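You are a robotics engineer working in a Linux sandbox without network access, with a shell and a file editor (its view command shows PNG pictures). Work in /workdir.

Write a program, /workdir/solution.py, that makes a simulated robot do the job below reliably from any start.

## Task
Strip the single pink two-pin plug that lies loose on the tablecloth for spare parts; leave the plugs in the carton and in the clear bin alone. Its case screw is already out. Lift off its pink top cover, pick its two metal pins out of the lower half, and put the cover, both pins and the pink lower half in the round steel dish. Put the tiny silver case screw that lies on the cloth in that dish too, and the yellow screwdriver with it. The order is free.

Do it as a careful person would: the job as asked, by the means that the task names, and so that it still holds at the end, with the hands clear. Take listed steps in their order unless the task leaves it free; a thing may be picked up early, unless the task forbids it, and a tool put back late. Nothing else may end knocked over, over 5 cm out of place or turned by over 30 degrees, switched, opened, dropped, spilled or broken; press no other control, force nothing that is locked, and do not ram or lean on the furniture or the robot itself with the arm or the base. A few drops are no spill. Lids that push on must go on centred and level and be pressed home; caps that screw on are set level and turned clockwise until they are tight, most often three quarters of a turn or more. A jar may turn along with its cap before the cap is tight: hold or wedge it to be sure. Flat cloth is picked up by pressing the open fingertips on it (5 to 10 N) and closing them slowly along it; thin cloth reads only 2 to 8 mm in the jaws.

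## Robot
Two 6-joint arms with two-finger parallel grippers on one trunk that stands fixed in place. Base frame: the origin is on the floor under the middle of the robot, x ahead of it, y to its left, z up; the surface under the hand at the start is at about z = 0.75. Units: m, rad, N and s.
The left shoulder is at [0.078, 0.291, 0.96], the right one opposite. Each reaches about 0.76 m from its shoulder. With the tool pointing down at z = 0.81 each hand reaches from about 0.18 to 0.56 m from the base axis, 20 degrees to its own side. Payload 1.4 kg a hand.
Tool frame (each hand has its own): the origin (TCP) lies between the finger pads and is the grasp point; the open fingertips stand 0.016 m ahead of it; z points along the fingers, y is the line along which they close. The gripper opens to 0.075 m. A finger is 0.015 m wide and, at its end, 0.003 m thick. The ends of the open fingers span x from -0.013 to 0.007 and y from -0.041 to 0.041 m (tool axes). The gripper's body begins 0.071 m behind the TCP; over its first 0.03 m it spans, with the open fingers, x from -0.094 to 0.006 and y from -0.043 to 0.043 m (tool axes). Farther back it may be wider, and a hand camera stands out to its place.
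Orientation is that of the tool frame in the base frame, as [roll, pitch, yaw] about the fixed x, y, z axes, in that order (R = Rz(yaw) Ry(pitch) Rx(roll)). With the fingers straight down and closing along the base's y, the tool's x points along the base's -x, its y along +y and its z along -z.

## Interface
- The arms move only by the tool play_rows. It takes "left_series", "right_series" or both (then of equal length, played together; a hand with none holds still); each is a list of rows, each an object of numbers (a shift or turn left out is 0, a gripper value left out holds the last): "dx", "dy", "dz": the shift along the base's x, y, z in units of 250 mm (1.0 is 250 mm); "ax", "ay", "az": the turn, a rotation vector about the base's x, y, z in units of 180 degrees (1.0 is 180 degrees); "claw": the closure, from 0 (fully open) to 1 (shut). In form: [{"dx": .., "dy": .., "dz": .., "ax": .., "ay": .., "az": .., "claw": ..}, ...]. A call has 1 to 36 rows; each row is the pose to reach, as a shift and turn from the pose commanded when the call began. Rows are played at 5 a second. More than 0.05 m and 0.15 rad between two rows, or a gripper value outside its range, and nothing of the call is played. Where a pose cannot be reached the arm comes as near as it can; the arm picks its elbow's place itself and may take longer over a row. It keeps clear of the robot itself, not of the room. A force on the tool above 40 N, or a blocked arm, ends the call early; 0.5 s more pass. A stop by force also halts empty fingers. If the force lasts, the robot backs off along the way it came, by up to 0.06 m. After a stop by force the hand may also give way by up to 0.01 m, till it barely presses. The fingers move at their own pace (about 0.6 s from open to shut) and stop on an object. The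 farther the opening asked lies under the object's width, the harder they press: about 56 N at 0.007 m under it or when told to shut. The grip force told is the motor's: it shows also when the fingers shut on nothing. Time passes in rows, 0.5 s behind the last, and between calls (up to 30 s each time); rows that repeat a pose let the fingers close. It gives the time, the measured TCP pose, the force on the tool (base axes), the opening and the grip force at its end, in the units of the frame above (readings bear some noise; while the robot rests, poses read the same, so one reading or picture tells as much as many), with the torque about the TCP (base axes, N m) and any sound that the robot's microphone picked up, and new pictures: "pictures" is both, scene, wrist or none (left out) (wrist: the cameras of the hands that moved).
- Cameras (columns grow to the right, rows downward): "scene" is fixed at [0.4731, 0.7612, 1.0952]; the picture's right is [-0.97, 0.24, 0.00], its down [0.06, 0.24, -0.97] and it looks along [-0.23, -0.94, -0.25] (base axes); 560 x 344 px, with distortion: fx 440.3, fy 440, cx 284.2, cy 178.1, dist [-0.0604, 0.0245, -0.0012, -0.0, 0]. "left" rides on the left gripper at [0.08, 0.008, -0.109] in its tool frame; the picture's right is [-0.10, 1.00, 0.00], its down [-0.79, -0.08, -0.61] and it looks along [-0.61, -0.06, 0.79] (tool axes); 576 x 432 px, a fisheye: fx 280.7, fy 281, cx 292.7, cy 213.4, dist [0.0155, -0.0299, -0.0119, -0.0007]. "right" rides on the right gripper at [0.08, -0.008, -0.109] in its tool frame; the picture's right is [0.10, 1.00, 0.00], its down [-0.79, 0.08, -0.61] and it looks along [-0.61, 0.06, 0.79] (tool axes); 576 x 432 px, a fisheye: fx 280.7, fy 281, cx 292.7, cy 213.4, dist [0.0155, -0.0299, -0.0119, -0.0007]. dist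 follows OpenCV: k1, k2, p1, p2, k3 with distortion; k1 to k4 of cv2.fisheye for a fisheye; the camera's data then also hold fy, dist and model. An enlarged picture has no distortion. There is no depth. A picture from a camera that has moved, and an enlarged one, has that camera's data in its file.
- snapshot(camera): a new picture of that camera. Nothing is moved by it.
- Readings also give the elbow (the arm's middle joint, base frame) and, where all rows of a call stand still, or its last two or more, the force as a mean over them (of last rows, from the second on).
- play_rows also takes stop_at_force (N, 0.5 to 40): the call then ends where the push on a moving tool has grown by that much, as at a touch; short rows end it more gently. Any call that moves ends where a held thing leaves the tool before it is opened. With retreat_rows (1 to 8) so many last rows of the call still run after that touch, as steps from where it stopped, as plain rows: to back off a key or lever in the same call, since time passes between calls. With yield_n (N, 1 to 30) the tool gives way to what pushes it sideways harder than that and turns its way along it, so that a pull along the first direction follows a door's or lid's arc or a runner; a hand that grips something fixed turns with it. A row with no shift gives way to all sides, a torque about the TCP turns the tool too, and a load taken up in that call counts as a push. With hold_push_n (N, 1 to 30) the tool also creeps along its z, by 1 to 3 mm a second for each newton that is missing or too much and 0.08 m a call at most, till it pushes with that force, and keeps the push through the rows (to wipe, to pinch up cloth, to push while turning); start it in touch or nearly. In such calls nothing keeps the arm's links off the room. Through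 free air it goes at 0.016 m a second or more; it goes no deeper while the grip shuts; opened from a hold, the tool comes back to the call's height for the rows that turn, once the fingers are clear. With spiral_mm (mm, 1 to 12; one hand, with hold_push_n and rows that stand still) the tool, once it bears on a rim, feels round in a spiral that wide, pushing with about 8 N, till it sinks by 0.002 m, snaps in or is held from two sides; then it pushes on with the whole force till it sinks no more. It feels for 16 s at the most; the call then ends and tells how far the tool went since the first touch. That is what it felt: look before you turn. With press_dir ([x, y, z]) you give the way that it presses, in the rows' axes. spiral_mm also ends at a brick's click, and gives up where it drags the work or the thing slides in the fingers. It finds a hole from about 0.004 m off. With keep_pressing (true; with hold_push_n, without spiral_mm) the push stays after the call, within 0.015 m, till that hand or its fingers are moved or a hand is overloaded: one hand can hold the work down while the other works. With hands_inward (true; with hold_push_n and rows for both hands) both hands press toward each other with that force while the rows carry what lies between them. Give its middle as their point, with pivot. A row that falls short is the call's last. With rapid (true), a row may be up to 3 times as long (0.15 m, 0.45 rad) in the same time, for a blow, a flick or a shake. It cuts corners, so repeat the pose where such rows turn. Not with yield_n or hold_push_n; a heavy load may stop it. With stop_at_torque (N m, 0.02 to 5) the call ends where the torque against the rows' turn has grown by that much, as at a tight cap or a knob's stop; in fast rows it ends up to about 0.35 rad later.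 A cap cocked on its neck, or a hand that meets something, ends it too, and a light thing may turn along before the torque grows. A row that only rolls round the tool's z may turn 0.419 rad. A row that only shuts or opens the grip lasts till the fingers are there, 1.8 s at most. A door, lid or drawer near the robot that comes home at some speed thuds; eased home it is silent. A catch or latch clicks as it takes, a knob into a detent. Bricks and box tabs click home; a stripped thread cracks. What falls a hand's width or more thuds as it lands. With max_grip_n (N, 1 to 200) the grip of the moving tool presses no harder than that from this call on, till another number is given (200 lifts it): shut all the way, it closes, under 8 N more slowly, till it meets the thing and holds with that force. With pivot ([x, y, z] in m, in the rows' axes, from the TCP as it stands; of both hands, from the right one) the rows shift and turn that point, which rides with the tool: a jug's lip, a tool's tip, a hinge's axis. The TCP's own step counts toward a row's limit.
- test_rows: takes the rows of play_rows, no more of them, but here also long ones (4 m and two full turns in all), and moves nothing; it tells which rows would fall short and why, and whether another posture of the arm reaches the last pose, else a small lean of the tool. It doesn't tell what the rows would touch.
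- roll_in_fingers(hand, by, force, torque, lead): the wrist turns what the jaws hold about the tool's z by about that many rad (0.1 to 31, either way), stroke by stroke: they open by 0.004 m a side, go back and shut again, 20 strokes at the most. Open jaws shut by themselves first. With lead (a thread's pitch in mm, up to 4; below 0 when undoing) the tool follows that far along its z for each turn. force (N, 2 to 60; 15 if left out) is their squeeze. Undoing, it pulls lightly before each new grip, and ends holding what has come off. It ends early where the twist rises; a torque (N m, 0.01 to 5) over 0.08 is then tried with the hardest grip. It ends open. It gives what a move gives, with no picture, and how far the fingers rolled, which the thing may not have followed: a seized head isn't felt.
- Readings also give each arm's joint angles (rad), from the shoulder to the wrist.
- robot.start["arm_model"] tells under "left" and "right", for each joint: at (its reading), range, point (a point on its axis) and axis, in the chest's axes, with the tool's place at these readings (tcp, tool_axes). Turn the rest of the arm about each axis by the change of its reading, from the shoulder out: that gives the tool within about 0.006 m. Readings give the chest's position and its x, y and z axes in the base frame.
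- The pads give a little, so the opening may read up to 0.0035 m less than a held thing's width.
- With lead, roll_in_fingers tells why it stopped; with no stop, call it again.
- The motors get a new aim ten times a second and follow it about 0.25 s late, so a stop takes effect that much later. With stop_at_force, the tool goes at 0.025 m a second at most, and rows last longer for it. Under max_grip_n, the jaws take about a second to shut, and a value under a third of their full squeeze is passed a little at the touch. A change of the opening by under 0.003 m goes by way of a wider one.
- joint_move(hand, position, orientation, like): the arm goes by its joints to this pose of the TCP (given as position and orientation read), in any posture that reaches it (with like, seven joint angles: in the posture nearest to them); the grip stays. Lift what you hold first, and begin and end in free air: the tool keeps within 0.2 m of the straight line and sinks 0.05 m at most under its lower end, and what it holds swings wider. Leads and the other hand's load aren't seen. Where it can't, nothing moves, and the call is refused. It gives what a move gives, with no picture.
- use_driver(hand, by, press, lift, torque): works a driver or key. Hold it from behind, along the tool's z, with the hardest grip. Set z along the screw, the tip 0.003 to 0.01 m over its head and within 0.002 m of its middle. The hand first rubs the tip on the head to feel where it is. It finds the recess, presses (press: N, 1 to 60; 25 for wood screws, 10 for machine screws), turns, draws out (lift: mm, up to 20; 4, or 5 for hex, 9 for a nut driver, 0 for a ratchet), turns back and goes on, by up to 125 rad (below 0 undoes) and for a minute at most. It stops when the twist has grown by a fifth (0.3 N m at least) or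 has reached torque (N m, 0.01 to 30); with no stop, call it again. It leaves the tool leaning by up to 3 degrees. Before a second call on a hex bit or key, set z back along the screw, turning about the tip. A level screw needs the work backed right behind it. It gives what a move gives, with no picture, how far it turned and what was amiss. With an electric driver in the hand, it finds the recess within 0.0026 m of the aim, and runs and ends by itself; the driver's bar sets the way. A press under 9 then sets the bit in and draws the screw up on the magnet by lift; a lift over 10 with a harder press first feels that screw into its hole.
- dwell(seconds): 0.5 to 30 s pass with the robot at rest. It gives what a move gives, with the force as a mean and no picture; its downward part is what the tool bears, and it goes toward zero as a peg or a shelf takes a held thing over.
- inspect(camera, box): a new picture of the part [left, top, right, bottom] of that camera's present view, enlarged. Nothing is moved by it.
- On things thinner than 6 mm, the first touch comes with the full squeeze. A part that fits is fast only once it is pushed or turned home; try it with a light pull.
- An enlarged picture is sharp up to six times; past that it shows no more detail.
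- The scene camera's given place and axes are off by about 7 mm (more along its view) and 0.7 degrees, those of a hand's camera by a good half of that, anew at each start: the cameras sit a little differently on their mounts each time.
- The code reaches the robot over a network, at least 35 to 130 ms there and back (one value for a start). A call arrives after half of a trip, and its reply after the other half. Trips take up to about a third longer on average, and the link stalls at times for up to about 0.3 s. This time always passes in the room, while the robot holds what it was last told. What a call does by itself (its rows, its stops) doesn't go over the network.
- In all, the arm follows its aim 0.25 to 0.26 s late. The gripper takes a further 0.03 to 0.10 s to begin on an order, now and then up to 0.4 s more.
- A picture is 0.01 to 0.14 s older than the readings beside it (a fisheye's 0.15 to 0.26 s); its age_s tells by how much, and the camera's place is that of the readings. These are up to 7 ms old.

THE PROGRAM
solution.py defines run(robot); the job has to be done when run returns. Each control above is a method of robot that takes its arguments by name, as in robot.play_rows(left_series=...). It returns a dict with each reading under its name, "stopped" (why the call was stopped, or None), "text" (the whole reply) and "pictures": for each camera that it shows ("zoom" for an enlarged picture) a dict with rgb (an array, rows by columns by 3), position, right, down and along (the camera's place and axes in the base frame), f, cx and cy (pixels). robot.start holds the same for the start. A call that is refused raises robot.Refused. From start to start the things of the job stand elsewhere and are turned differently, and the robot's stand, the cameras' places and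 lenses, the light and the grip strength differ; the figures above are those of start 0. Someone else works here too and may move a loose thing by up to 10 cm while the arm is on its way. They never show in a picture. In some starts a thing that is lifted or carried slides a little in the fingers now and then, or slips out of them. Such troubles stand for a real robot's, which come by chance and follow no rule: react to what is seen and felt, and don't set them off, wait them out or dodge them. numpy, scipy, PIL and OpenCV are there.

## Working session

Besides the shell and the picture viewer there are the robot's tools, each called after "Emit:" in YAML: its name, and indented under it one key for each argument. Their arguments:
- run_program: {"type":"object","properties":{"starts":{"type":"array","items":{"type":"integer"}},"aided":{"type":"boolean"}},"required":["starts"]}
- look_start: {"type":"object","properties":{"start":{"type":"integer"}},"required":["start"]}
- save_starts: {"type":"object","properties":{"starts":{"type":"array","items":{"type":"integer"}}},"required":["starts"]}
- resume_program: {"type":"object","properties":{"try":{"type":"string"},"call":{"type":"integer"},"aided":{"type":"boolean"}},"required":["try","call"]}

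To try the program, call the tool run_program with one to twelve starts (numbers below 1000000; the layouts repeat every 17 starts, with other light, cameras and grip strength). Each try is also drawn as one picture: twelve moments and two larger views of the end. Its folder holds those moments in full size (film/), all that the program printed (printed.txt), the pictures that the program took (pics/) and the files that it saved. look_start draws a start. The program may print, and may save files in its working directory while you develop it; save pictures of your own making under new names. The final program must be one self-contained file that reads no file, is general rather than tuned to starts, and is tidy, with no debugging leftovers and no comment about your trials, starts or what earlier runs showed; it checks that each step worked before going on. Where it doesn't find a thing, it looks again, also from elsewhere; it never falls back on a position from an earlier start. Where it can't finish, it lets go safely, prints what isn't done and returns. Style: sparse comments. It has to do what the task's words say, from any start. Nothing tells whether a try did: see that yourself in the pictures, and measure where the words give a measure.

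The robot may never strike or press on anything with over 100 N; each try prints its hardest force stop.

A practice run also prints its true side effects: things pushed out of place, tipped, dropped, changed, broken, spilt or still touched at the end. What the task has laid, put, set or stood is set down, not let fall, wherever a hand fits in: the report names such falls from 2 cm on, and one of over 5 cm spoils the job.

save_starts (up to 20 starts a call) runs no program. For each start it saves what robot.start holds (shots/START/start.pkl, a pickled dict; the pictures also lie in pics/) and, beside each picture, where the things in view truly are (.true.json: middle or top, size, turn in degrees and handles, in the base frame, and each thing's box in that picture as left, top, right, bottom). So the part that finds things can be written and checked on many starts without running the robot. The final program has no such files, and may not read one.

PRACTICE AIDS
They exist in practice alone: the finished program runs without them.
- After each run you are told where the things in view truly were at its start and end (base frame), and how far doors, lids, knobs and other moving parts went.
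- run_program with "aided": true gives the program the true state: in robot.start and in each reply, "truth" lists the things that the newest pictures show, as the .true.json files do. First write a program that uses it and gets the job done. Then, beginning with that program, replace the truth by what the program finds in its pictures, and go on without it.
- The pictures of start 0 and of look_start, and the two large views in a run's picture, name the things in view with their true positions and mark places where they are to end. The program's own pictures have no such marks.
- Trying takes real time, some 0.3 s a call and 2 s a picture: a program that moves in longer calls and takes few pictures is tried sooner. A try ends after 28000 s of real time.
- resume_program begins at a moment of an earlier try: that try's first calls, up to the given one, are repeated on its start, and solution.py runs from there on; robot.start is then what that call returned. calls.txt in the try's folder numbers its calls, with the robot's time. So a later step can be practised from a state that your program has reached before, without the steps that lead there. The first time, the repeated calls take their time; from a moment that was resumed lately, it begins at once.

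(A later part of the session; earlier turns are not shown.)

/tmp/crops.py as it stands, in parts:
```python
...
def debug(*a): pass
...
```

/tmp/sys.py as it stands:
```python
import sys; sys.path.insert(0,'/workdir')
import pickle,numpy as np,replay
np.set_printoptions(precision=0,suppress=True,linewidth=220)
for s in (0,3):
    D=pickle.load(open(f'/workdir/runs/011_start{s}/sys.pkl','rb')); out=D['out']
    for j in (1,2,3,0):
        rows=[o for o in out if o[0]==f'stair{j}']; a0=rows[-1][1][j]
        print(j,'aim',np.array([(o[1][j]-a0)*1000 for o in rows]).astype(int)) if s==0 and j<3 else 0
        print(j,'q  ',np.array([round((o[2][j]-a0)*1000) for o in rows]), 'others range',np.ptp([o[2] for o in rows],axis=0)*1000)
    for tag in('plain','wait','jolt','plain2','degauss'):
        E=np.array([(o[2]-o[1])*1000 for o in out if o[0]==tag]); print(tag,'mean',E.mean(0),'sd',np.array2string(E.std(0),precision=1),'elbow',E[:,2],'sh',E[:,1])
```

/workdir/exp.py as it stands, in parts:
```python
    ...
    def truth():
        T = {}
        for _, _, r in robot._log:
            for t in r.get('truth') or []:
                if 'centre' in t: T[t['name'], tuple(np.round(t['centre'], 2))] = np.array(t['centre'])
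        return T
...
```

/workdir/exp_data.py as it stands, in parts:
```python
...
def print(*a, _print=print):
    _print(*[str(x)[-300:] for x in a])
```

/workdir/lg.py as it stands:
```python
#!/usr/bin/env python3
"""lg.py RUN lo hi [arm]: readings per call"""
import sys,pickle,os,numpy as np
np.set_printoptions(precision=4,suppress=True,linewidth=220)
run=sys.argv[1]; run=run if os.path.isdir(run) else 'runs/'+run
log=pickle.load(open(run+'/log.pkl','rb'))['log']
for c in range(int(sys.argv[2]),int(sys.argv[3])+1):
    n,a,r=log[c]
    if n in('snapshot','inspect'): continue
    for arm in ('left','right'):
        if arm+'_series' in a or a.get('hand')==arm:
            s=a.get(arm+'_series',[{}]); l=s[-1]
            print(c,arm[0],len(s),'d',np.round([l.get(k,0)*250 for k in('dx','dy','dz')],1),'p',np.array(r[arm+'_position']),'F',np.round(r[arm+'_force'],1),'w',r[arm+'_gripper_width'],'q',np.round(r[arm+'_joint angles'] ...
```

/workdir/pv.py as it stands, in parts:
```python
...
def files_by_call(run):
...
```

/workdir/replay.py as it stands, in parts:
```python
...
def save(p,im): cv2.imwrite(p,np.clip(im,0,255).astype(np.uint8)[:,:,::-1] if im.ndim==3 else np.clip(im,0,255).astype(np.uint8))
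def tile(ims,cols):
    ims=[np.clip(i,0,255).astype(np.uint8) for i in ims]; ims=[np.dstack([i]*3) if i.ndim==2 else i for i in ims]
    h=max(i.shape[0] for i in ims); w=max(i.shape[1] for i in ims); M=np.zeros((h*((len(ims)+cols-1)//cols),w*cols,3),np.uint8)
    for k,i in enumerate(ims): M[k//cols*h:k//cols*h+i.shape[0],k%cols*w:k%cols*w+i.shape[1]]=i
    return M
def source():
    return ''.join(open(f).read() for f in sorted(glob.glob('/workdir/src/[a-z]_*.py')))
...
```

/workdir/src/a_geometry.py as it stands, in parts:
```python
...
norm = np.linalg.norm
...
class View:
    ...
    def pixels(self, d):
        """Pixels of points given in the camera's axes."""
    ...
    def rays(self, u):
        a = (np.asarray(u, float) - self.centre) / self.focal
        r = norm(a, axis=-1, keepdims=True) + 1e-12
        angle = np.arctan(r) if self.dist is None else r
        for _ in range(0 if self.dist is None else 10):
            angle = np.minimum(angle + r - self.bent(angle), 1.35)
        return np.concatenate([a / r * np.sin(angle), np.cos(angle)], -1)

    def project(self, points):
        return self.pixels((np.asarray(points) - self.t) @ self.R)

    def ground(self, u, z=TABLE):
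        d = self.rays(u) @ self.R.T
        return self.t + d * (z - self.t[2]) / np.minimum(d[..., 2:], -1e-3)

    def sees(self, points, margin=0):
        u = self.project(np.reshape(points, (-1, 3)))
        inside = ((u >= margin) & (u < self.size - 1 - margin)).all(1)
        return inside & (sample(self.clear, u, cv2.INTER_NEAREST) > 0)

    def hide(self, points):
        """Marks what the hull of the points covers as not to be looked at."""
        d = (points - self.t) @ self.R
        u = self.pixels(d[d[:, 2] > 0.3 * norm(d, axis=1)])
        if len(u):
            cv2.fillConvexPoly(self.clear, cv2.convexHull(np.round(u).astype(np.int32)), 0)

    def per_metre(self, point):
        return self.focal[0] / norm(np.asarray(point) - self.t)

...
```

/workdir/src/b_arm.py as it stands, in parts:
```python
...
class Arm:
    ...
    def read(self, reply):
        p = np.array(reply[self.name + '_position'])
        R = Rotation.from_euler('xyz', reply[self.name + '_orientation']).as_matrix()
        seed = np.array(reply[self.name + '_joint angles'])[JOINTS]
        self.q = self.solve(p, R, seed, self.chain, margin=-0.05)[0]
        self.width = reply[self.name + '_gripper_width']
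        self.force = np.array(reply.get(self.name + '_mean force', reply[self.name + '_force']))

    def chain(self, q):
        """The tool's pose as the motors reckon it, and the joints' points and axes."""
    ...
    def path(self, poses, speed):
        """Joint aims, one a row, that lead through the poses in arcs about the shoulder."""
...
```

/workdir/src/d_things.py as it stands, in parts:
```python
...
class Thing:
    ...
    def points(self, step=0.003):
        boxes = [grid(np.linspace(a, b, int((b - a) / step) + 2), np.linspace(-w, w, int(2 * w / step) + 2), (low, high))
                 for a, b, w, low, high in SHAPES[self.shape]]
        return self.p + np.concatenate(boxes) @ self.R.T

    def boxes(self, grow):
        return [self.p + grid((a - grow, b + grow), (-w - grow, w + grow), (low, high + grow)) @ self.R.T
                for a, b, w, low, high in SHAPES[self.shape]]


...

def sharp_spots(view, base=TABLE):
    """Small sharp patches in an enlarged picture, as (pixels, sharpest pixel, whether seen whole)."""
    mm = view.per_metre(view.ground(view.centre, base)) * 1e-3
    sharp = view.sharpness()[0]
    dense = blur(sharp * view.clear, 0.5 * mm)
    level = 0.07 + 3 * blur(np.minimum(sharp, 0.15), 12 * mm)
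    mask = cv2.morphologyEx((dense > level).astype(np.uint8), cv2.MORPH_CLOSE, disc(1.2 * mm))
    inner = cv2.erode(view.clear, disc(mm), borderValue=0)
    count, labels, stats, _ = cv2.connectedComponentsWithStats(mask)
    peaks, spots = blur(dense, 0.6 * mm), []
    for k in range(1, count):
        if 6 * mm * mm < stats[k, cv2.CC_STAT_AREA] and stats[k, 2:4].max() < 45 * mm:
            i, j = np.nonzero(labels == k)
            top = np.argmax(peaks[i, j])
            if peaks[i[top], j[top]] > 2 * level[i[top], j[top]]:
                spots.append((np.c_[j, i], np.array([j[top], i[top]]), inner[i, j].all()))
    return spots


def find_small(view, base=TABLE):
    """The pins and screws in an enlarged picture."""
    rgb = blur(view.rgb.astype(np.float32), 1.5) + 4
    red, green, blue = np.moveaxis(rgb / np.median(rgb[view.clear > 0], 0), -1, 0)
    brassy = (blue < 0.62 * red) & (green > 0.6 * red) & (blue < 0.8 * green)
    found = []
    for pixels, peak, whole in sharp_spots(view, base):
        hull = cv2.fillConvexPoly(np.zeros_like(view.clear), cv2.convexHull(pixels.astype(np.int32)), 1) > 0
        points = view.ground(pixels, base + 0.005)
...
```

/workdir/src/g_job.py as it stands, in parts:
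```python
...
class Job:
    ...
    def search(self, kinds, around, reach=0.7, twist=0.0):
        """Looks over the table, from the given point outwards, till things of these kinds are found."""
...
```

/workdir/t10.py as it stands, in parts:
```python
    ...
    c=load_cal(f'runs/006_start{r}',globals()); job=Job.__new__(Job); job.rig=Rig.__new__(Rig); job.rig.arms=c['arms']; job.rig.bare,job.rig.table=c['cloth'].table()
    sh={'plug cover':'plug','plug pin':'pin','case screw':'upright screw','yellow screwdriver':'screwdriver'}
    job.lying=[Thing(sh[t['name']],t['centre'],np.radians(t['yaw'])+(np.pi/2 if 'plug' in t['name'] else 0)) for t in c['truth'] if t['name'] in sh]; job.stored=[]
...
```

```bash
cd /workdir
cat > ds.py <<'E'
"""Offline data set: views of a recorded run with their truth."""
import pickle, glob, os, cv2, numpy as np
from replay import source, tile, save
from pv import files_by_call
np.set_printoptions(precision=3,suppress=True,linewidth=200,legacy='1.25')
LOG=[]
def code(verbose=False):
    G={'debug':(lambda *a:print('   ',*a)) if verbose else (lambda *a:LOG.append(a))}; exec(source(),G); return G
def load(run,G,calls=None):
    run=run if os.path.isdir(run) else glob.glob(f'runs/*{run}')[-1]
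    d=pickle.load(open(run+'/log.pkl','rb')); F=files_by_call(run); views=[]
    for k,x in enumerate(d['views']):
        v=G['View'].__new__(G['View']); v.__dict__.update(x); v.cache={}
        c=v.call
        if v.dist is not None and not any(f.endswith(f'_{v.arm}.png') for f in F.get(c,[])): 
            c=0 if k<2 else max(i for i in F if i<=c and any(f.endswith(f'_{v.arm}.png') for f in F[i]))
        if calls is not None and c not in calls: continue
        cam=v.arm if v.dist is not None else 'zoom'
        v.file=[f for f in F[c] if f.endswith(f'_{cam}.png')][0]
        v.rgb=cv2.imread(v.file)[:,:,::-1].copy(); v.clear=cv2.imdecode(v.clear,0); v.call=c; v.k=k
        v.truth=d['log'][c][2].get('truth') or []; v.args=d['log'][c][1]
        views.append(v)
    return d,views
RUNS=sorted(glob.glob('runs/015_*')+glob.glob('runs/016_*'),key=lambda r:int(r.split('start')[1]))
E
python3 - <<'E'
from ds import *
G=code()
d,V=load(RUNS[0],G)
for v in V:
    if v.dist is None and v.truth: print(v.call,v.rgb.shape,v.args,v.truth[:2]); break
print([ (v.call,v.rgb.shape[0]) for v in V])
print(V[3].truth[:2])
E
```

```text
26 (576, 576, 3) {'camera': 'left', 'box': [192, 20, 389, 218]} [{'name': 'plug cover', 'centre': [0.449, 0.014, 0.762], 'size': [0.028, 0.043, 0.008], 'yaw': -90.0, 'tilt': 0, 'foot_top_z': [0.758, 0.766]}, {'name': 'parts dish', 'top': [0.418, -0.151, 0.764], 'size': [0.094, 0.094], 'yaw': -167.0}]
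[(0, 432), (0, 432), (6, 432), (7, 432), (9, 432), (10, 432), (12, 432), (13, 432), (15, 432), (16, 432), (18, 432), (19, 432), (21, 432), (22, 432), (25, 432), (26, 576), (27, 576), (28, 576), (29, 576), (30, 576), (31, 576), (32, 576), (33, 576), (34, 576), (35, 576), (36, 576), (37, 576), (38, 576), (39, 576), (40, 576), (41, 576), (42, 576), (43, 576), (44, 576), (45, 576), (46, 576), (47, 576), (48, 576), (49, 576), (50, 576), (51, 576), (52, 576), (53, 576), (54, 576), (55, 576), (56, 576), (57, 576), (58, 576), (59, 576), (60, 576), (61, 576), (62, 576), (63, 576), (64, 576), (66, 432), (67, 576), (69, 432), (70, 576), (71, 576), (72, 576), (73, 576), (74, 576), (75, 576), (76, 576), (77, 576), (78, 576), (79, 576), (80, 576), (81, 576), (82, 576), (83, 576), (84, 576), (87, 432), (88, 576), (89, 576), (90, 576), (91, 576), (93, 432), (94, 576), (96, 432), (97, 576), (98, 576), (99, 576), (100, 576), (101, 576), (102, 576), (104, 432), (105, 576), (107, 432), (108, 576), (109, 576), (111, 432), (112, 576), (114, 432), (115, 576), (117, 432), (118, 576), (119, 576), (121, 432), (122, 576)]
[{'name': 'plug cover', 'centre': [0.449, 0.014, 0.762], 'size': [0.028, 0.043, 0.008], 'yaw': -90.0, 'tilt': 0, 'foot_top_z': [0.758, 0.766]}, {'name': 'parts dish', 'top': [0.418, -0.151, 0.764], 'size': [0.094, 0.094], 'yaw': -167.0}]
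```

```bash
cd /workdir && cat >> ds.py <<'E'
SCREWS={}
def truths(d):
    T={}
    for _,_,r in d['log']:
        for t in r.get('truth') or []:
            if 'centre' in t: T[t['name'],tuple(np.round(t['centre'],2))]=t
    return list(T.values())
def similarity(a,b):
    a=np.array(a)[:,0]+1j*np.array(a)[:,1]; b=np.array(b)[:,0]+1j*np.array(b)[:,1]
    k,c=np.linalg.lstsq(np.c_[a,np.ones(len(a))],b,rcond=None)[0]
    def f(p):
        z=k*(p[0]+1j*p[1])+c; return np.array([z.real,z.imag,p[2]])
    return f,np.abs(k*a+c-b),k,c
E
cat > e1.py <<'E'
from ds import *
import sys
G=code(); out={}
for run in RUNS[int(sys.argv[1])::2]:
    d,V=load(run,G); T=truths(d); get=lambda n:[t for t in T if t['name']==n]
    W=[v for v in V if v.dist is not None]
    plugs=[(v.call,t) for v in W for t in G['find_plugs'](v,lambda p:True)]
    drivers=[(v.call,t) for v in W for t in G['find_screwdrivers'](v,lambda p:True)]
    out[run]=dict(T=T,dish=d['dish'],plugs=[(c,t.__dict__) for c,t in plugs],drivers=[(c,t.__dict__) for c,t in drivers])
pickle.dump(out,open(f'/tmp/e1_{sys.argv[1]}.pkl','wb'))
E
time (python3 e1.py 0 & python3 e1.py 1; wait)
cat > e2.py <<'E'
from ds import *
R={**pickle.load(open('/tmp/e1_0.pkl','rb')),**pickle.load(open('/tmp/e1_1.pkl','rb'))}; X={}
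for run in RUNS:
    r=R[run]; get=lambda n:[np.array(t['centre']) for t in r['T'] if t['name']==n]
    pt,st,dt=get('plug cover')[0],get('yellow screwdriver')[0],get('steel parts dish')[0]
    good=[(c,t) for c,t in r['plugs'] if np.linalg.norm((t['p']-pt)[:2])<0.035]; bad=[(c,t) for c,t in r['plugs'] if np.linalg.norm((t['p']-pt)[:2])>=0.035]
    mid=lambda t:t['p']+0.038*t['R'][:,0]
    gd=[(c,t) for c,t in r['drivers'] if np.linalg.norm((mid(t)-st)[:2])<0.04]; bd=[(c,t) for c,t in r['drivers'] if np.linalg.norm((mid(t)-st)[:2])>=0.04]
    f,res,k,c=similarity([pt,st,dt],[np.median([t['p'] for _,t in good],0),np.median([mid(t) for _,t in gd],0),r['dish']])
    X[run]=(k,c)
    print(run[-3:],'res',(res*1e3).round(1),'scale %.3f'%abs(k),'plug',len([1 for c,_ in good if c<24]),''.join(t['shape'][0] for _,t in good),'%.2f'%max(t['score'] for c,t in good if c<24),'sd',(np.std([t['p'][:2] for _,t in good],0)*1e3).round(1),
      'false',[(round(t['score'],2),*t['p'][:2].round(2)) for c,t in bad][:4],'drv',len([1 for c,_ in gd if c<24]),'%.2f'%max(t['score'] for c,t in gd),'false',[(c,round(t['score'],2),*t['p'][:2].round(2)) for c,t in bd])
pickle.dump(X,open('sim.pkl','wb'))
E
python3 e2.py
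```

```text
102 res [1.4 0.7 0.7] scale 1.004 plug 6 ppppppppppppppppp 0.65 sd [1.7 1.8] false [] drv 2 0.71 false []
103 res [1.1 0.6 0.5] scale 1.006 plug 6 pppppppppppppp 0.66 sd [0.2 0.2] false [] drv 2 0.45 false []
104 res [1.3 0.7 0.6] scale 1.002 plug 8 pppppppppppp 0.65 sd [0.2 0.2] false [] drv 5 0.73 false []
105 res [0.8 0.5 0.4] scale 0.998 plug 7 ppppppppppppppppppp 0.67 sd [0.1 0.2] false [(0.42, 0.21, -0.01)] drv 6 0.57 false []
106 res [0.2 0.1 0.1] scale 0.998 plug 7 ppppspppppppppp 0.65 sd [0.3 1.8] false [(0.44, 0.29, -0.63)] drv 2 0.51 false []
107 res [0.6 0.2 0.4] scale 1.001 plug 8 ppppspppppppppppppppppp 0.65 sd [3.7 0.6] false [(0.37, 0.61, -0.47)] drv 4 0.48 false []
108 res [0.4 0.2 0.2] scale 0.998 plug 8 ppppppppppppp 0.68 sd [0.2 0.2] false [] drv 4 0.44 false []
109 res [2.  1.1 0.9] scale 1.006 plug 6 ppppppppp 0.71 sd [0.1 0.1] false [(0.4, 0.72, 0.67)] drv 1 0.52 false []
110 res [0.1 0.1 0. ] scale 0.998 plug 6 ppppppps 0.69 sd [0.4 1. ] false [] drv 2 0.59 false [(22, 0.22, 0.17, 0.05)]
111 res [1.  0.5 0.5] scale 1.005 plug 6 ppppppppppppp 0.66 sd [0.1 0.1] false [] drv 0 0.27 false []
112 res [0.4 0.2 0.2] scale 1.001 plug 7 ppppppppppppppppp 0.61 sd [0.3 0.2] false [] drv 3 0.65 false []
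113 res [0.5 0.3 0.3] scale 1.003 plug 9 pppppppppppppp 0.68 sd [0.2 0.2] false [] drv 3 0.46 false [(0, 0.2, 0.57, 0.17)]
114 res [1.2 0.6 0.6] scale 1.009 plug 6 ppppppppppppppp 0.67 sd [0.1 0.1] false [] drv 3 0.65 false []
115 res [1.5 0.8 0.7] scale 0.994 plug 7 pppppppppppppppp 0.67 sd [0.2 0.2] false [] drv 5 0.63 false []
116 res [1.5 0.8 0.6] scale 1.005 plug 7 pppspppppps 0.67 sd [4.7 0.2] false [] drv 3 0.66 false []
117 res [0.6 0.4 0.2] scale 0.997 plug 7 ppppppppppp 0.61 sd [0.2 0.2] false [] drv 6 0.69 false []
118 res [1.6 1.1 1. ] scale 1.006 plug 5 ppppppsp 0.69 sd [0.6 0.8] false [] drv 1 0.48 false []
real	5m13.188s
user	9m32.475s
sys	0m6.374s
```

```bash
cd /workdir && cat >> ds.py <<'E'
def mapped(run,d):
    k,c=pickle.load(open('/workdir/sim.pkl','rb'))[run]; out=[]
    for t in truths(d):
        z=k*(t['centre'][0]+1j*t['centre'][1])+c
        out.append(dict(t,p=np.array([z.real,z.imag,t['centre'][2]])))
    return out
def angle(v,p): return np.degrees(np.arctan2(np.linalg.norm((p-v.t)[:2]),v.t[2]-p[2]))
def crop(v,p,half_m,size=150):
    u=v.project(p); s=size/2/(half_m*v.per_metre(p))
    M=np.array([[s,0,size/2-s*u[0]],[0,s,size/2-s*u[1]]]); return cv2.warpAffine(v.rgb,M,(size,size),flags=cv2.INTER_CUBIC)
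E
cat > e3.py <<'E'
from ds import *
G=code(); ims=[]
for run in RUNS:
    d,V=load(run,G); T=mapped(run,d); S=[t for t in T if t['name']=='case screw']
    if not S: print(run,'no screw in truth'); continue
    p=S[0]['p']; c=[v for v in V if v.dist is None and v.sees(p,30)[0]]
    c.sort(key=lambda v:-v.per_metre(p))
    print(run[-3:],S[0]['centre'],S[0].get('tilt'),[(v.call,round(angle(v,p)),round(v.per_metre(p)/1e3,1)) for v in c])
    for v in (c[:1]+c[1:][-1:]+c[:1])[:2]:
        im=crop(v,p,0.016,190); cv2.putText(im,f'{run[-3:]} {round(angle(v,p))}',(3,12),0,0.4,(0,255,0),1); ims.append(im)
save('/tmp/a.png',tile(ims,8))
E
python3 e3.py
```

```text
102 [0.265, 0.064, 0.757] 0 [(67, 18, 2.3), (29, 24, 1.1)]
103 [0.479, 0.066, 0.757] 0 [(28, 23, 5.0), (26, 23, 2.6), (38, 23, 1.2)]
104 [0.256, 0.234, 0.757] 0 [(67, 18, 4.2), (64, 18, 2.3)]
105 [0.363, 0.036, 0.757] 0 [(42, 25, 5.4), (27, 25, 5.1), (26, 25, 2.5), (41, 25, 1.1)]
106 [0.264, 0.051, 0.757] 0 [(124, 21, 2.4), (61, 18, 2.3), (29, 23, 1.1)]
107 [0.495, 0.056, 0.757] 0 [(29, 29, 5.8), (44, 22, 5.1), (43, 22, 2.8), (26, 29, 2.7), (37, 29, 2.3), (33, 29, 2.1)]
108 [0.475, 0.086, 0.757] 0 [(29, 46, 4.2), (42, 46, 4.0), (40, 46, 3.6), (73, 48, 3.5), (74, 48, 3.2), (75, 48, 3.2), (58, 20, 2.7), (43, 46, 2.7), (83, 47, 1.4), (70, 48, 1.2)]
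109 [0.232, 0.102, 0.757] 0 [(30, 40, 1.1), (29, 40, 0.9)]
110 [0.214, 0.276, 0.757] 0 [(65, 16, 4.0), (64, 16, 2.3), (30, 25, 1.1)]
111 [0.344, -0.043, 0.757] 0 [(29, 29, 1.0)]
112 [0.392, 0.089, 0.757] 0 [(32, 43, 3.5), (31, 43, 2.6), (103, 18, 2.4), (30, 43, 0.9)]
113 [0.327, -0.056, 0.757] 0 [(32, 37, 3.9), (34, 37, 3.4), (114, 24, 2.4), (30, 37, 1.0)]
114 [0.303, 0.029, 0.757] 0 [(58, 30, 3.2), (112, 42, 3.0), (111, 42, 2.3), (45, 30, 1.4), (44, 30, 1.1), (107, 42, 0.9)]
115 [0.367, 0.046, 0.757] 0 [(39, 13, 5.7), (27, 13, 5.1), (37, 13, 4.3), (26, 13, 2.8), (42, 13, 2.4)]
116 [0.328, 0.017, 0.757] 0 [(27, 14, 4.0), (26, 14, 2.8), (71, 20, 2.4), (30, 14, 1.2)]
117 [0.356, 0.029, 0.757] 0 [(62, 28, 4.5), (51, 28, 4.0), (49, 28, 1.1)]
118 [0.218, 0.098, 0.757] 0 [(27, 15, 3.9), (57, 18, 2.3), (36, 15, 1.1)]
```

View /tmp/a.png

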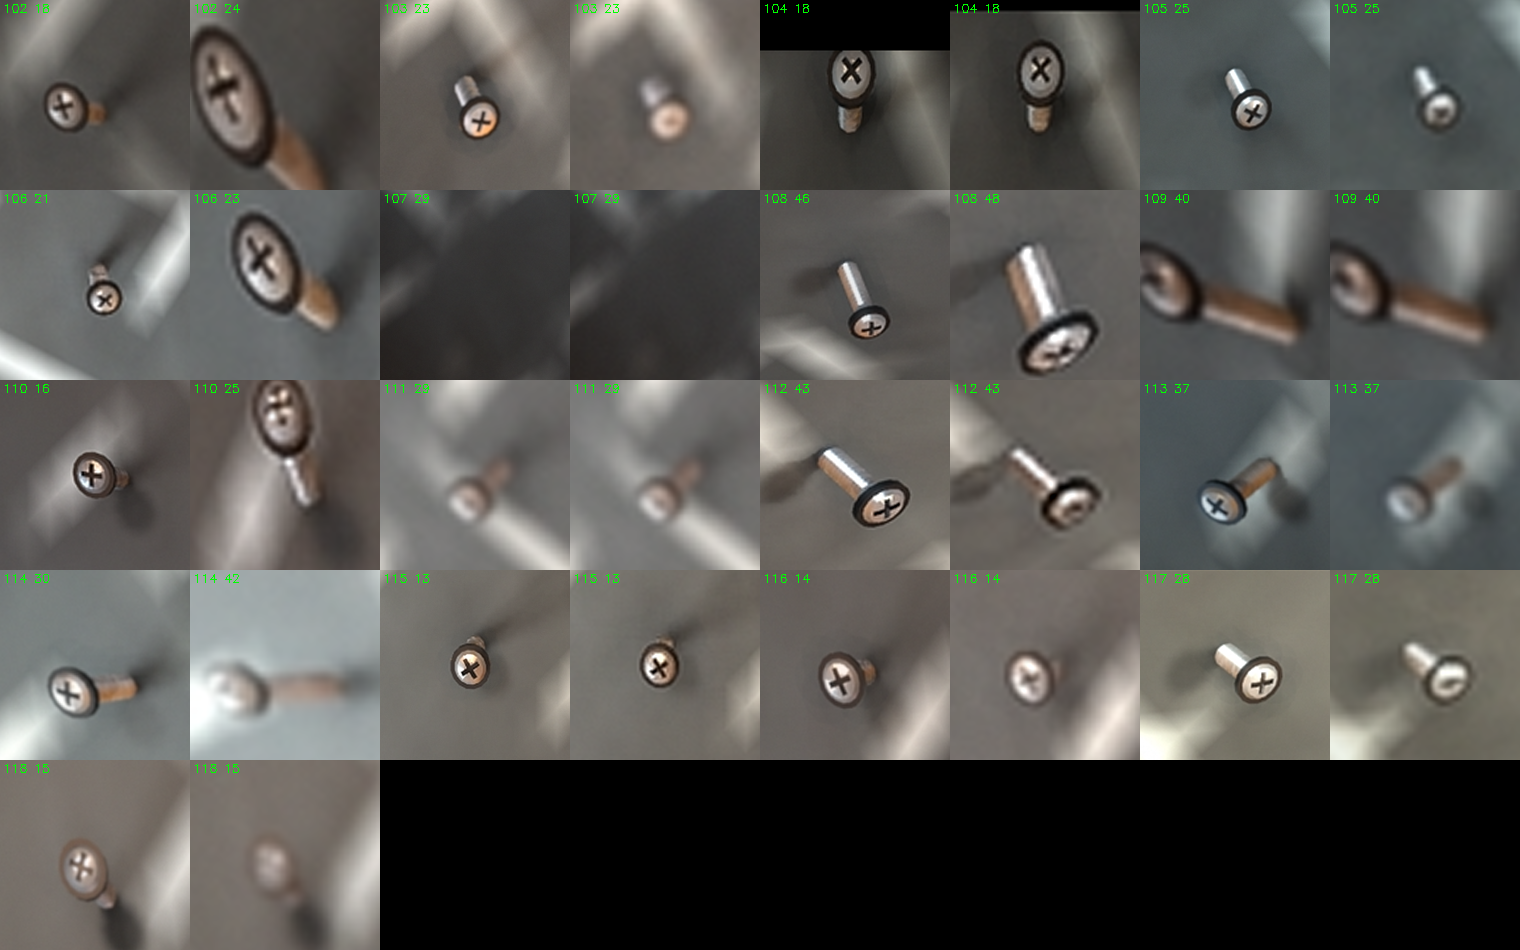

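```bash
cd /workdir && cat >> ds.py <<'E'
def truth_at(run,d,call):
    """Job things' latest known true places at this call, in the map frame."""
    k,c=pickle.load(open('/workdir/sim.pkl','rb'))[run]; now={}
    order=list(range(call,-1,-1))+list(range(call+1,len(d['log'])))
    out=[]
    for i in order:
        for t in d['log'][i][2].get('truth') or []:
            n=t['name']
            if n in('plug cover','plug pin','case screw','yellow screwdriver','steel parts dish'):
                same=[o for o in out if o['name']==n]
                if len(same)<(2 if n=='plug pin' else 1) and all(np.linalg.norm(np.subtract(o['centre'],t['centre']))>0.01 for o in same):
                    z=k*(t['centre'][0]+1j*t['centre'][1])+c
                    out.append(dict(t,p=np.array([z.real,z.imag,t['centre'][2]]),yaw=np.radians(t['yaw'])+np.angle(k)))
        if len(out)==6: break
    return out
def true_things(G,T):
    Th,h=G['Thing'],G['heading']; out=[]
    for t in T:
        y=np.float64(t['yaw'])
        if t['name']=='plug cover': out.append(Th('plug',t['p'],y+np.pi/2))
        if t['name']=='yellow screwdriver': out.append(Th('screwdriver',t['p']-0.038*h(y),y))
        if t['name']=='plug pin': out.append(Th('pin',t['p']-0.0105*h(y+np.pi/2),y+np.pi/2))
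        if t['name']=='case screw': out.append(Th('upright screw',t['p'],0.0))
    return out
def hide_big(G,v,T,things):
    v.hide(G['dish_points'](np.r_[[t for t in T if 'dish' in t['name']][0]['p'][:2],0.75]))
    for t in things:
        if t.kind in('plug','screwdriver'):
            for b in t.boxes(0.003): v.hide(b)
E
cat > e4.py <<'E'
from ds import *
G=code(); ims=[]
for run in RUNS:
    d,V=load(run,G); n=0
    for v in V:
        if v.dist is not None: continue
        T=truth_at(run,d,v.call); things=true_things(G,T)
        for t in things:
            if t.kind=='pin' and n<3 and v.sees(t.p,70)[0] and v.per_metre(t.p)>3800 and angle(v,t.p)<45:
                n+=1; w=v.rgb.copy()
                for b in t.boxes(0):
                    for u in v.project(b): cv2.circle(v.rgb,tuple(int(x) for x in u),1,(0,255,0),-1)
                im=crop(v,t.p+0.0105*t.R[:,0]+[0,0,.004],0.022,160); v.rgb=w; cv2.putText(im,f'{run[-3:]} c{v.call} {round(angle(v,t.p))}',(3,12),0,0.4,(0,255,0),1); ims.append(im)
save('/tmp/a.png',tile(ims,9))
E
python3 e4.py
```

```text
(no output)
```

View /tmp/a.png

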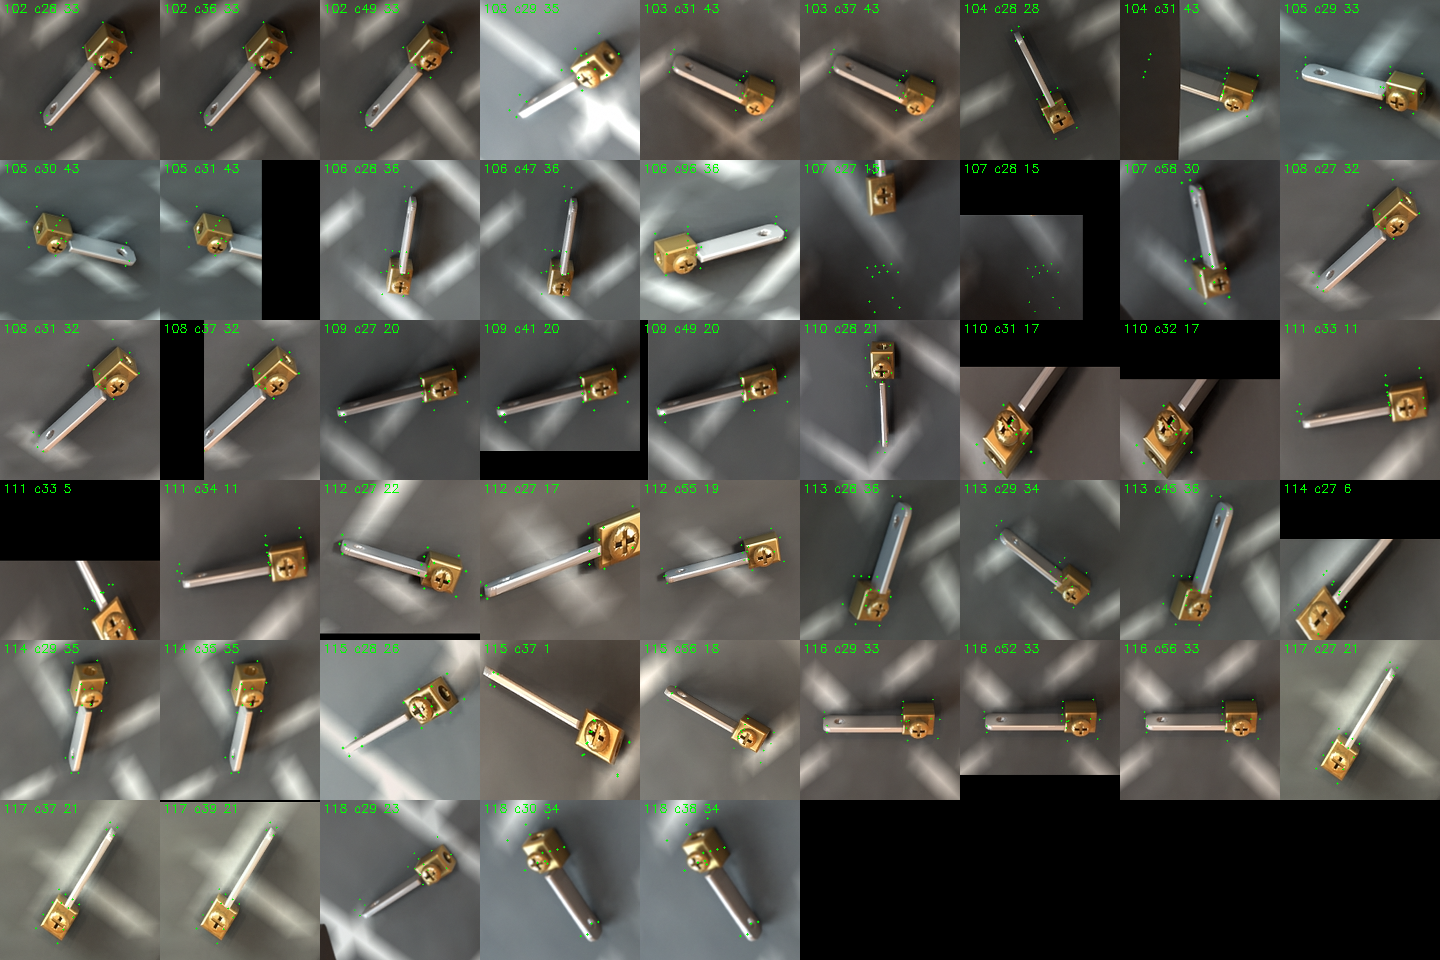

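```bash
cd /workdir && grep -h "look " runs/015_start107/debug.txt | head -20; grep -c "look .* False" runs/01[56]*/debug.txt | grep -v ":0"; head -8 runs/015_start107/debug.txt; python3 - <<'E'
import glob,re,numpy as np
for f in sorted(glob.glob('runs/01[56]*/debug.txt')):
    L=[np.array(re.search(r'\[([^\[]*)\]$',l.strip()).group(1).split(),float) for l in open(f) if ' look ' in l]
    print(f[9:18],np.linalg.norm(L,axis=1).round(1).max(),end='; ')
E
python3 lg.py 015_start107 22 26 q; python3 pv.py 015_start107 3 500 25 26 27
```

```text
[c25 p18] look left True [-16.106  13.115 -15.665]
[c42 p34] look left True [ 10.54  -11.208  13.719]
[c50 p41] look left True [4.197 0.405 0.41 ]
[c67 p56] look right True [ 1.247 -1.855 -0.43 ]
[c71 p59] look right True [ 0.005  0.041 -0.301]
[c74 p61] look right True [ 0.194  2.055 -0.691]
[c77 p63] look right True [-0.846 -0.043  0.489]
[c80 p65] look right True [ 0.685 -0.996  1.654]
[c84 p68] look right True [-0.365  0.89  -1.142]
[c87 p70] look right True [ 0.743 -2.524 -0.84 ]
[c90 p72] look right True [-1.002  2.461  0.09 ]
[c93 p74] look right True [ 0.311 -0.207  0.746]
[c97 p77] look right True [ 1.074 -1.786 -0.153]
[c100 p79] look right True [-0.939  1.88  -0.772]
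[c103 p81] look right True [-0.12  -0.415  0.64 ]
[c107 p84] look right True [-0.49   0.557 -2.414]
[c111 p86] look left True [-15.171   3.337 -14.964]
[c115 p89] look left True [12.988 -2.876 19.026]
[c2 p3] fingers left 0.64 [ 4.344  2.448 -3.54  -7.1  ]
[c4 p5] fingers right 0.54 [ 3.44  -1.952  0.6    4.8  ]
[c22 p17] features [2488. 2283. 2230. 1759. 1259. 1023.  754.  963. 1393.  994.  571. 1276. 1480. 2337.]
[c22 p17] features [3178. 2682. 2699. 1929. 1596. 1111. 1137. 1081. 1753. 1259.  843. 1574. 1744. 2850.]
[c22 p17] matches [1160.  986. 1008.  668.  526.  353.  348.  358.  567.  354.  290.  549.  661.  876.]
[c22 p17] matches [1161.  987. 1008.  667.  528.  351.  349.  361.  572.  351.  291.  550.  664.  876.]
[c22 p17] dish 0.41 [ 0.499 -0.08 ]
[c25 p18] look left True [-16.106  13.115 -15.665]
start102/ 3.1; start103/ 3.1; start104/ 1.9; start105/ 2.8; start106/ 2.7; start107/ 26.0; start108/ 2.6; start109/ 2.8; start110/ 1.5; start111/ 2.8; start112/ 3.3; start113/ 2.3; start114/ 2.7; start115/ 2.3; start116/ 2.5; start117/ 2.7; start118/ 2.0; 23 r 9 d [-134.1 -178.2   17.6] p [ 0.2712 -0.342   0.9645] F [3.4 0.3 1. ] w 0.075 q [-0.18 -0.03  1.92  1.27  1.57 -0.11] 
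24 l 10 d [ 157.9 -161.   -24.9] p [0.4501 0.0059 0.8904] F [-9.7  7.6 -2.1] w 0.0749 q [0.63 0.97 0.74 1.25 1.53 0.02] 
[25, 26, 27]
```

View /tmp/pv.png

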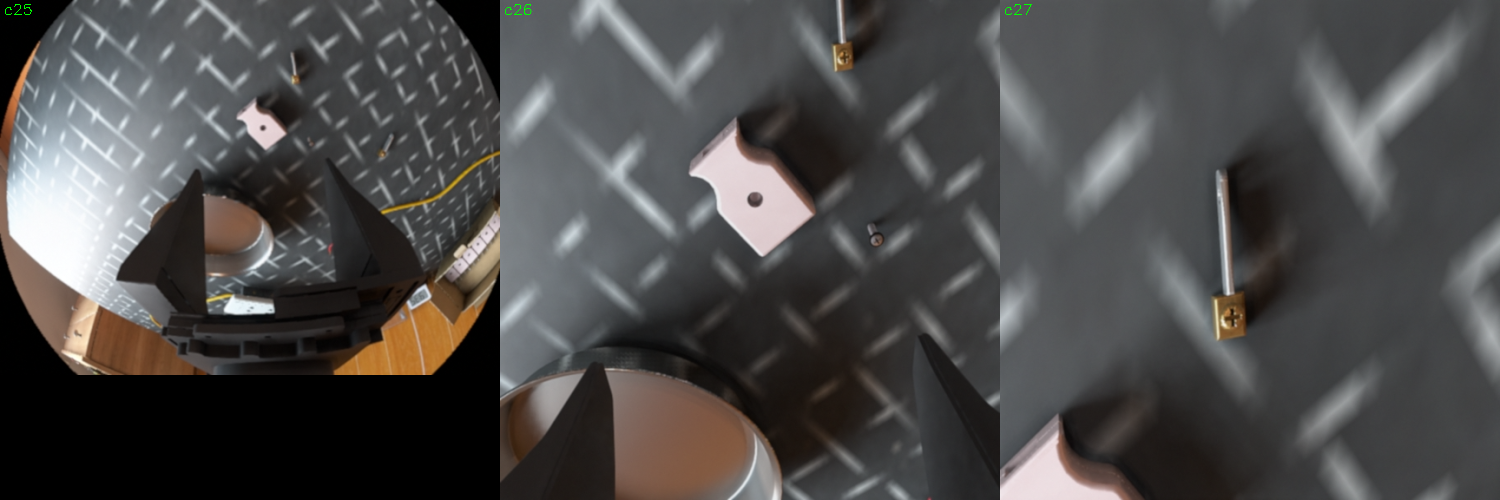

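```bash
cd /workdir && python3 - <<'E'
from ds import *
d=pickle.load(open('runs/015_start107/log.pkl','rb'))
for c in (24,25,26,27,41,42,43,110,111,112,114,115):
    n,a,r=d['log'][c]
    print(c,n,len(a.get('left_series',[])),r.get('t'),r.get('left_position'),[(k,p.get('age_s'),np.round(p['position'],4)) for k,p in r['pictures'].items()], r['text'][:80] if n=='play_rows' else '')
print(d['log'][25][2]['text'][:600])
E
```

```text
24 play_rows 10 57.4 [0.4501, 0.0059, 0.8904] [] t: 57.4
left_position: [0.4501, 0.0059, 0.8904]
left_orientation: [-3.098, 0.178
25 snapshot 0 None None [('left', 0.248, array([0.376, 0.072, 0.984]))] 
26 inspect 0 None None [('zoom', 0.243, array([0.376, 0.072, 0.984]))] 
27 inspect 0 None None [('zoom', 0.229, array([0.376, 0.072, 0.985]))] 
41 play_rows 6 67.9 [0.5285, 0.0409, 0.9022] [] t: 67.9
left_position: [0.5285, 0.0409, 0.9022]
left_orientation: [-3.082, 0.422
42 snapshot 0 None None [('left', 0.25, array([0.428, 0.105, 0.969]))] 
43 inspect 0 None None [('zoom', 0.246, array([0.428, 0.105, 0.969]))] 
110 play_rows 15 163.8 [0.583, 0.1564, 0.8901] [] t: 163.8
left_position: [0.583, 0.1564, 0.8901]
left_orientation: [-3.091, 0.426
111 snapshot 0 None None [('left', 0.251, array([0.471, 0.196, 0.957]))] 
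112 inspect 0 None None [('zoom', 0.234, array([0.472, 0.196, 0.959]))] 
114 play_rows 6 169.8 [0.623, 0.0661, 0.8984] [] t: 169.8
left_position: [0.623, 0.0661, 0.8984]
left_orientation: [-3.08, 0.719,
115 snapshot 0 None None [('left', 0.229, array([0.503, 0.124, 0.928]))] 
taken
```

```bash
cd /workdir && python3 - <<'E'
from ds import *
np.set_printoptions(precision=4)
G=code()
d,V=load('runs/015_start107',G,calls=[25,26,27,111,112]); start=d['log'][0][2]
start=dict(start); start['pictures']={k:dict(p,rgb=np.zeros((432,576,3),np.uint8)) for k,p in start['pictures'].items()}
arm=G['Arm'](start,'left')
for c in (24,41,49,110,114):
    arm.read(d['log'][c][2]); p,R=arm.chain(arm.q)[:2]
    print(c,'cam from reading',p+R@arm.mount[1],'pictures',[np.array(list(d['log'][k][2]['pictures'].values())[0]['position']) for k in range(c+1,c+4) if d['log'][k][2]['pictures']])
    rows=d['log'][c][1]['left_series']; print('   last rows',[np.round([r['dx']*250,r['dy']*250,r['dz']*250,r['ay']*180],0).tolist() for r in rows[-4:]], 't',d['log'][c-1][2].get('t'),d['log'][c][2]['t'])
w,z=V[0],V[1]
u=np.stack(np.meshgrid(np.arange(576.),np.arange(576.)),-1)
im=G['sample'](w.rgb,w.pixels(z.rays(u)@z.R.T@w.R))
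save('/tmp/a.png',tile([im,z.rgb],2))
E
```

```text
24 cam from reading [0.376  0.073  0.9838] pictures [array([0.3756, 0.0723, 0.9836]), array([0.3758, 0.072 , 0.9844]), array([0.3758, 0.072 , 0.9845])]
   last rows [[141.0, -138.0, -22.0, -17.0], [158.0, -161.0, -25.0, -19.0], [158.0, -161.0, -25.0, -19.0], [158.0, -161.0, -25.0, -19.0]] t 54.8 57.4
41 cam from reading [0.4282 0.1059 0.9687] pictures [array([0.4285, 0.105 , 0.9689]), array([0.4284, 0.1052, 0.9689]), array([0.4284, 0.1052, 0.9689])]
   last rows [[62.0, 27.0, 17.0, -9.0], [82.0, 38.0, 21.0, -13.0], [82.0, 38.0, 21.0, -13.0], [82.0, 38.0, 21.0, -13.0]] t None 67.9
49 cam from reading [0.2763 0.0821 0.9904] pictures [array([0.2764, 0.0812, 0.9901]), array([0.2764, 0.0812, 0.9902]), array([0.2764, 0.0812, 0.9902])]
   last rows [[-187.0, -25.0, -25.0, 21.0], [-212.0, -21.0, -28.0, 23.0], [-212.0, -21.0, -28.0, 23.0], [-212.0, -21.0, -28.0, 23.0]] t None 76.3
110 cam from reading [0.4701 0.1963 0.9562] pictures [array([0.4708, 0.1956, 0.9572]), array([0.4719, 0.1955, 0.9586]), array([0.472 , 0.1955, 0.9587])]
   last rows [[267.0, -145.0, -69.0, -16.0], [286.0, -166.0, -75.0, -18.0], [286.0, -166.0, -75.0, -18.0], [286.0, -166.0, -75.0, -18.0]] t 160.2 163.8Traceback (most recent call last):
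  File "<stdin>", line 9, in <module>
IndexError: list index out of range
```

View /tmp/a.png

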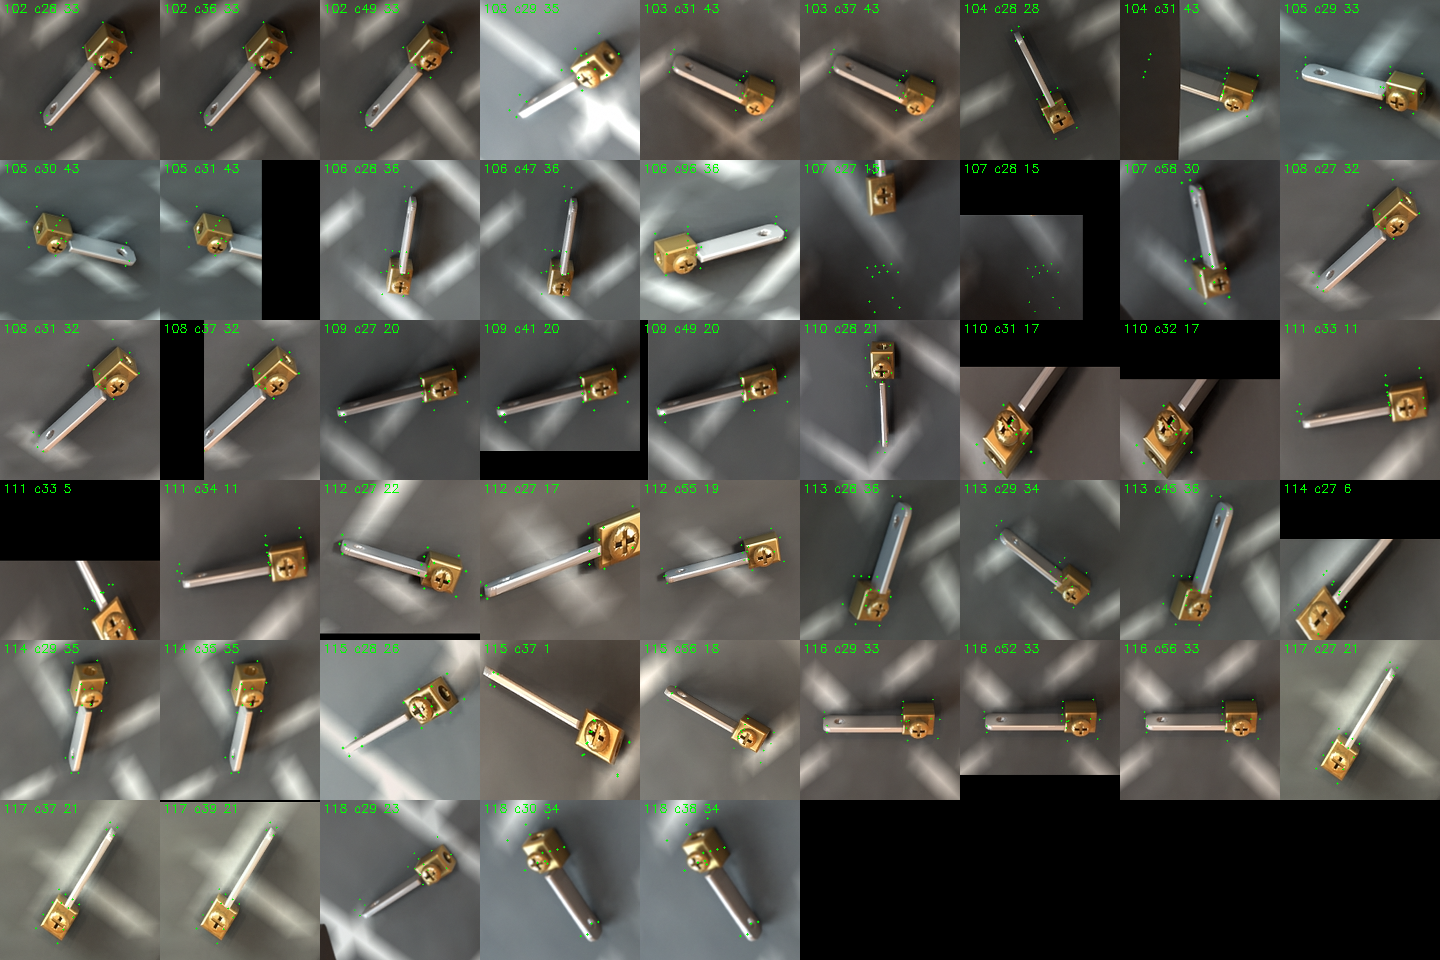

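```bash
cd /workdir && cat > e5.py <<'E'
from ds import *
import sys
G=code(); ims=[]; tot=np.zeros(6,int)
def dist(t,p): return np.linalg.norm((t.points()-p)[:,:2],axis=1).min()
for run in RUNS:
    d,V=load(run,G); msg=[]
    for v in V:
        if v.dist is not None or run.endswith('107') and (v.call<42 or 111<=v.call<115): continue
        T=truth_at(run,d,v.call); things=true_things(G,T); hide_big(G,v,T,things)
        box=v.args['box']; is_tile=box[2]-box[0]>150
        good=lambda p,m=25: v.sees(p,m).all() and angle(v,np.reshape(p,(-1,3)).mean(0))<43 and v.per_metre(np.reshape(p,(-1,3)).mean(0))>(2000 if is_tile else 3300)
        small=[t for t in things if t.kind in('pin','screw')]
        def show(p,s):
            im=crop(v,p,0.022,150); cv2.putText(im,f'{run[-3:]} c{v.call} {s}',(3,12),0,0.4,(0,255,0),1); ims.append(im)
        if is_tile:
            spots=[v.ground(s[0].mean(0),0.755) for s in G['sharp_spots'](v)]
            for t in small:
                if good(t.points()):
                    tot[0]+=1
                    if not any(dist(t,p)<0.005 for p in spots): tot[1]+=1; show(t.p,'T miss')
            for p in spots:
                if good(p,5) and all(dist(t,p)>0.005 for t in small): tot[2]+=1; show(p,'T false')
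        else:
            found=G['find_small'](v)
            for t in small:
                if good(t.points(),12):
                    tot[3]+=1; m=[f for f in found if np.linalg.norm(f.p-t.p)<0.005]
                    if not m or m[0].shape!=t.shape: tot[4]+=1; show(t.p,'miss '+(m[0].shape if m else ''))
            for f in found:
                if good(f.p,5) and not any(np.linalg.norm(f.p-t.p)<0.005 for t in small): tot[5]+=1; show(f.p,'false '+f.shape)
print('tile: n miss false; close: n miss false',tot)
save('/tmp/a.png',tile(ims[:60],10))
E
time python3 e5.py
```

```text
tile: n miss false; close: n miss false [65 14 39 98 12  2]
real	5m11.524s
user	4m57.926s
sys	0m3.756s
```

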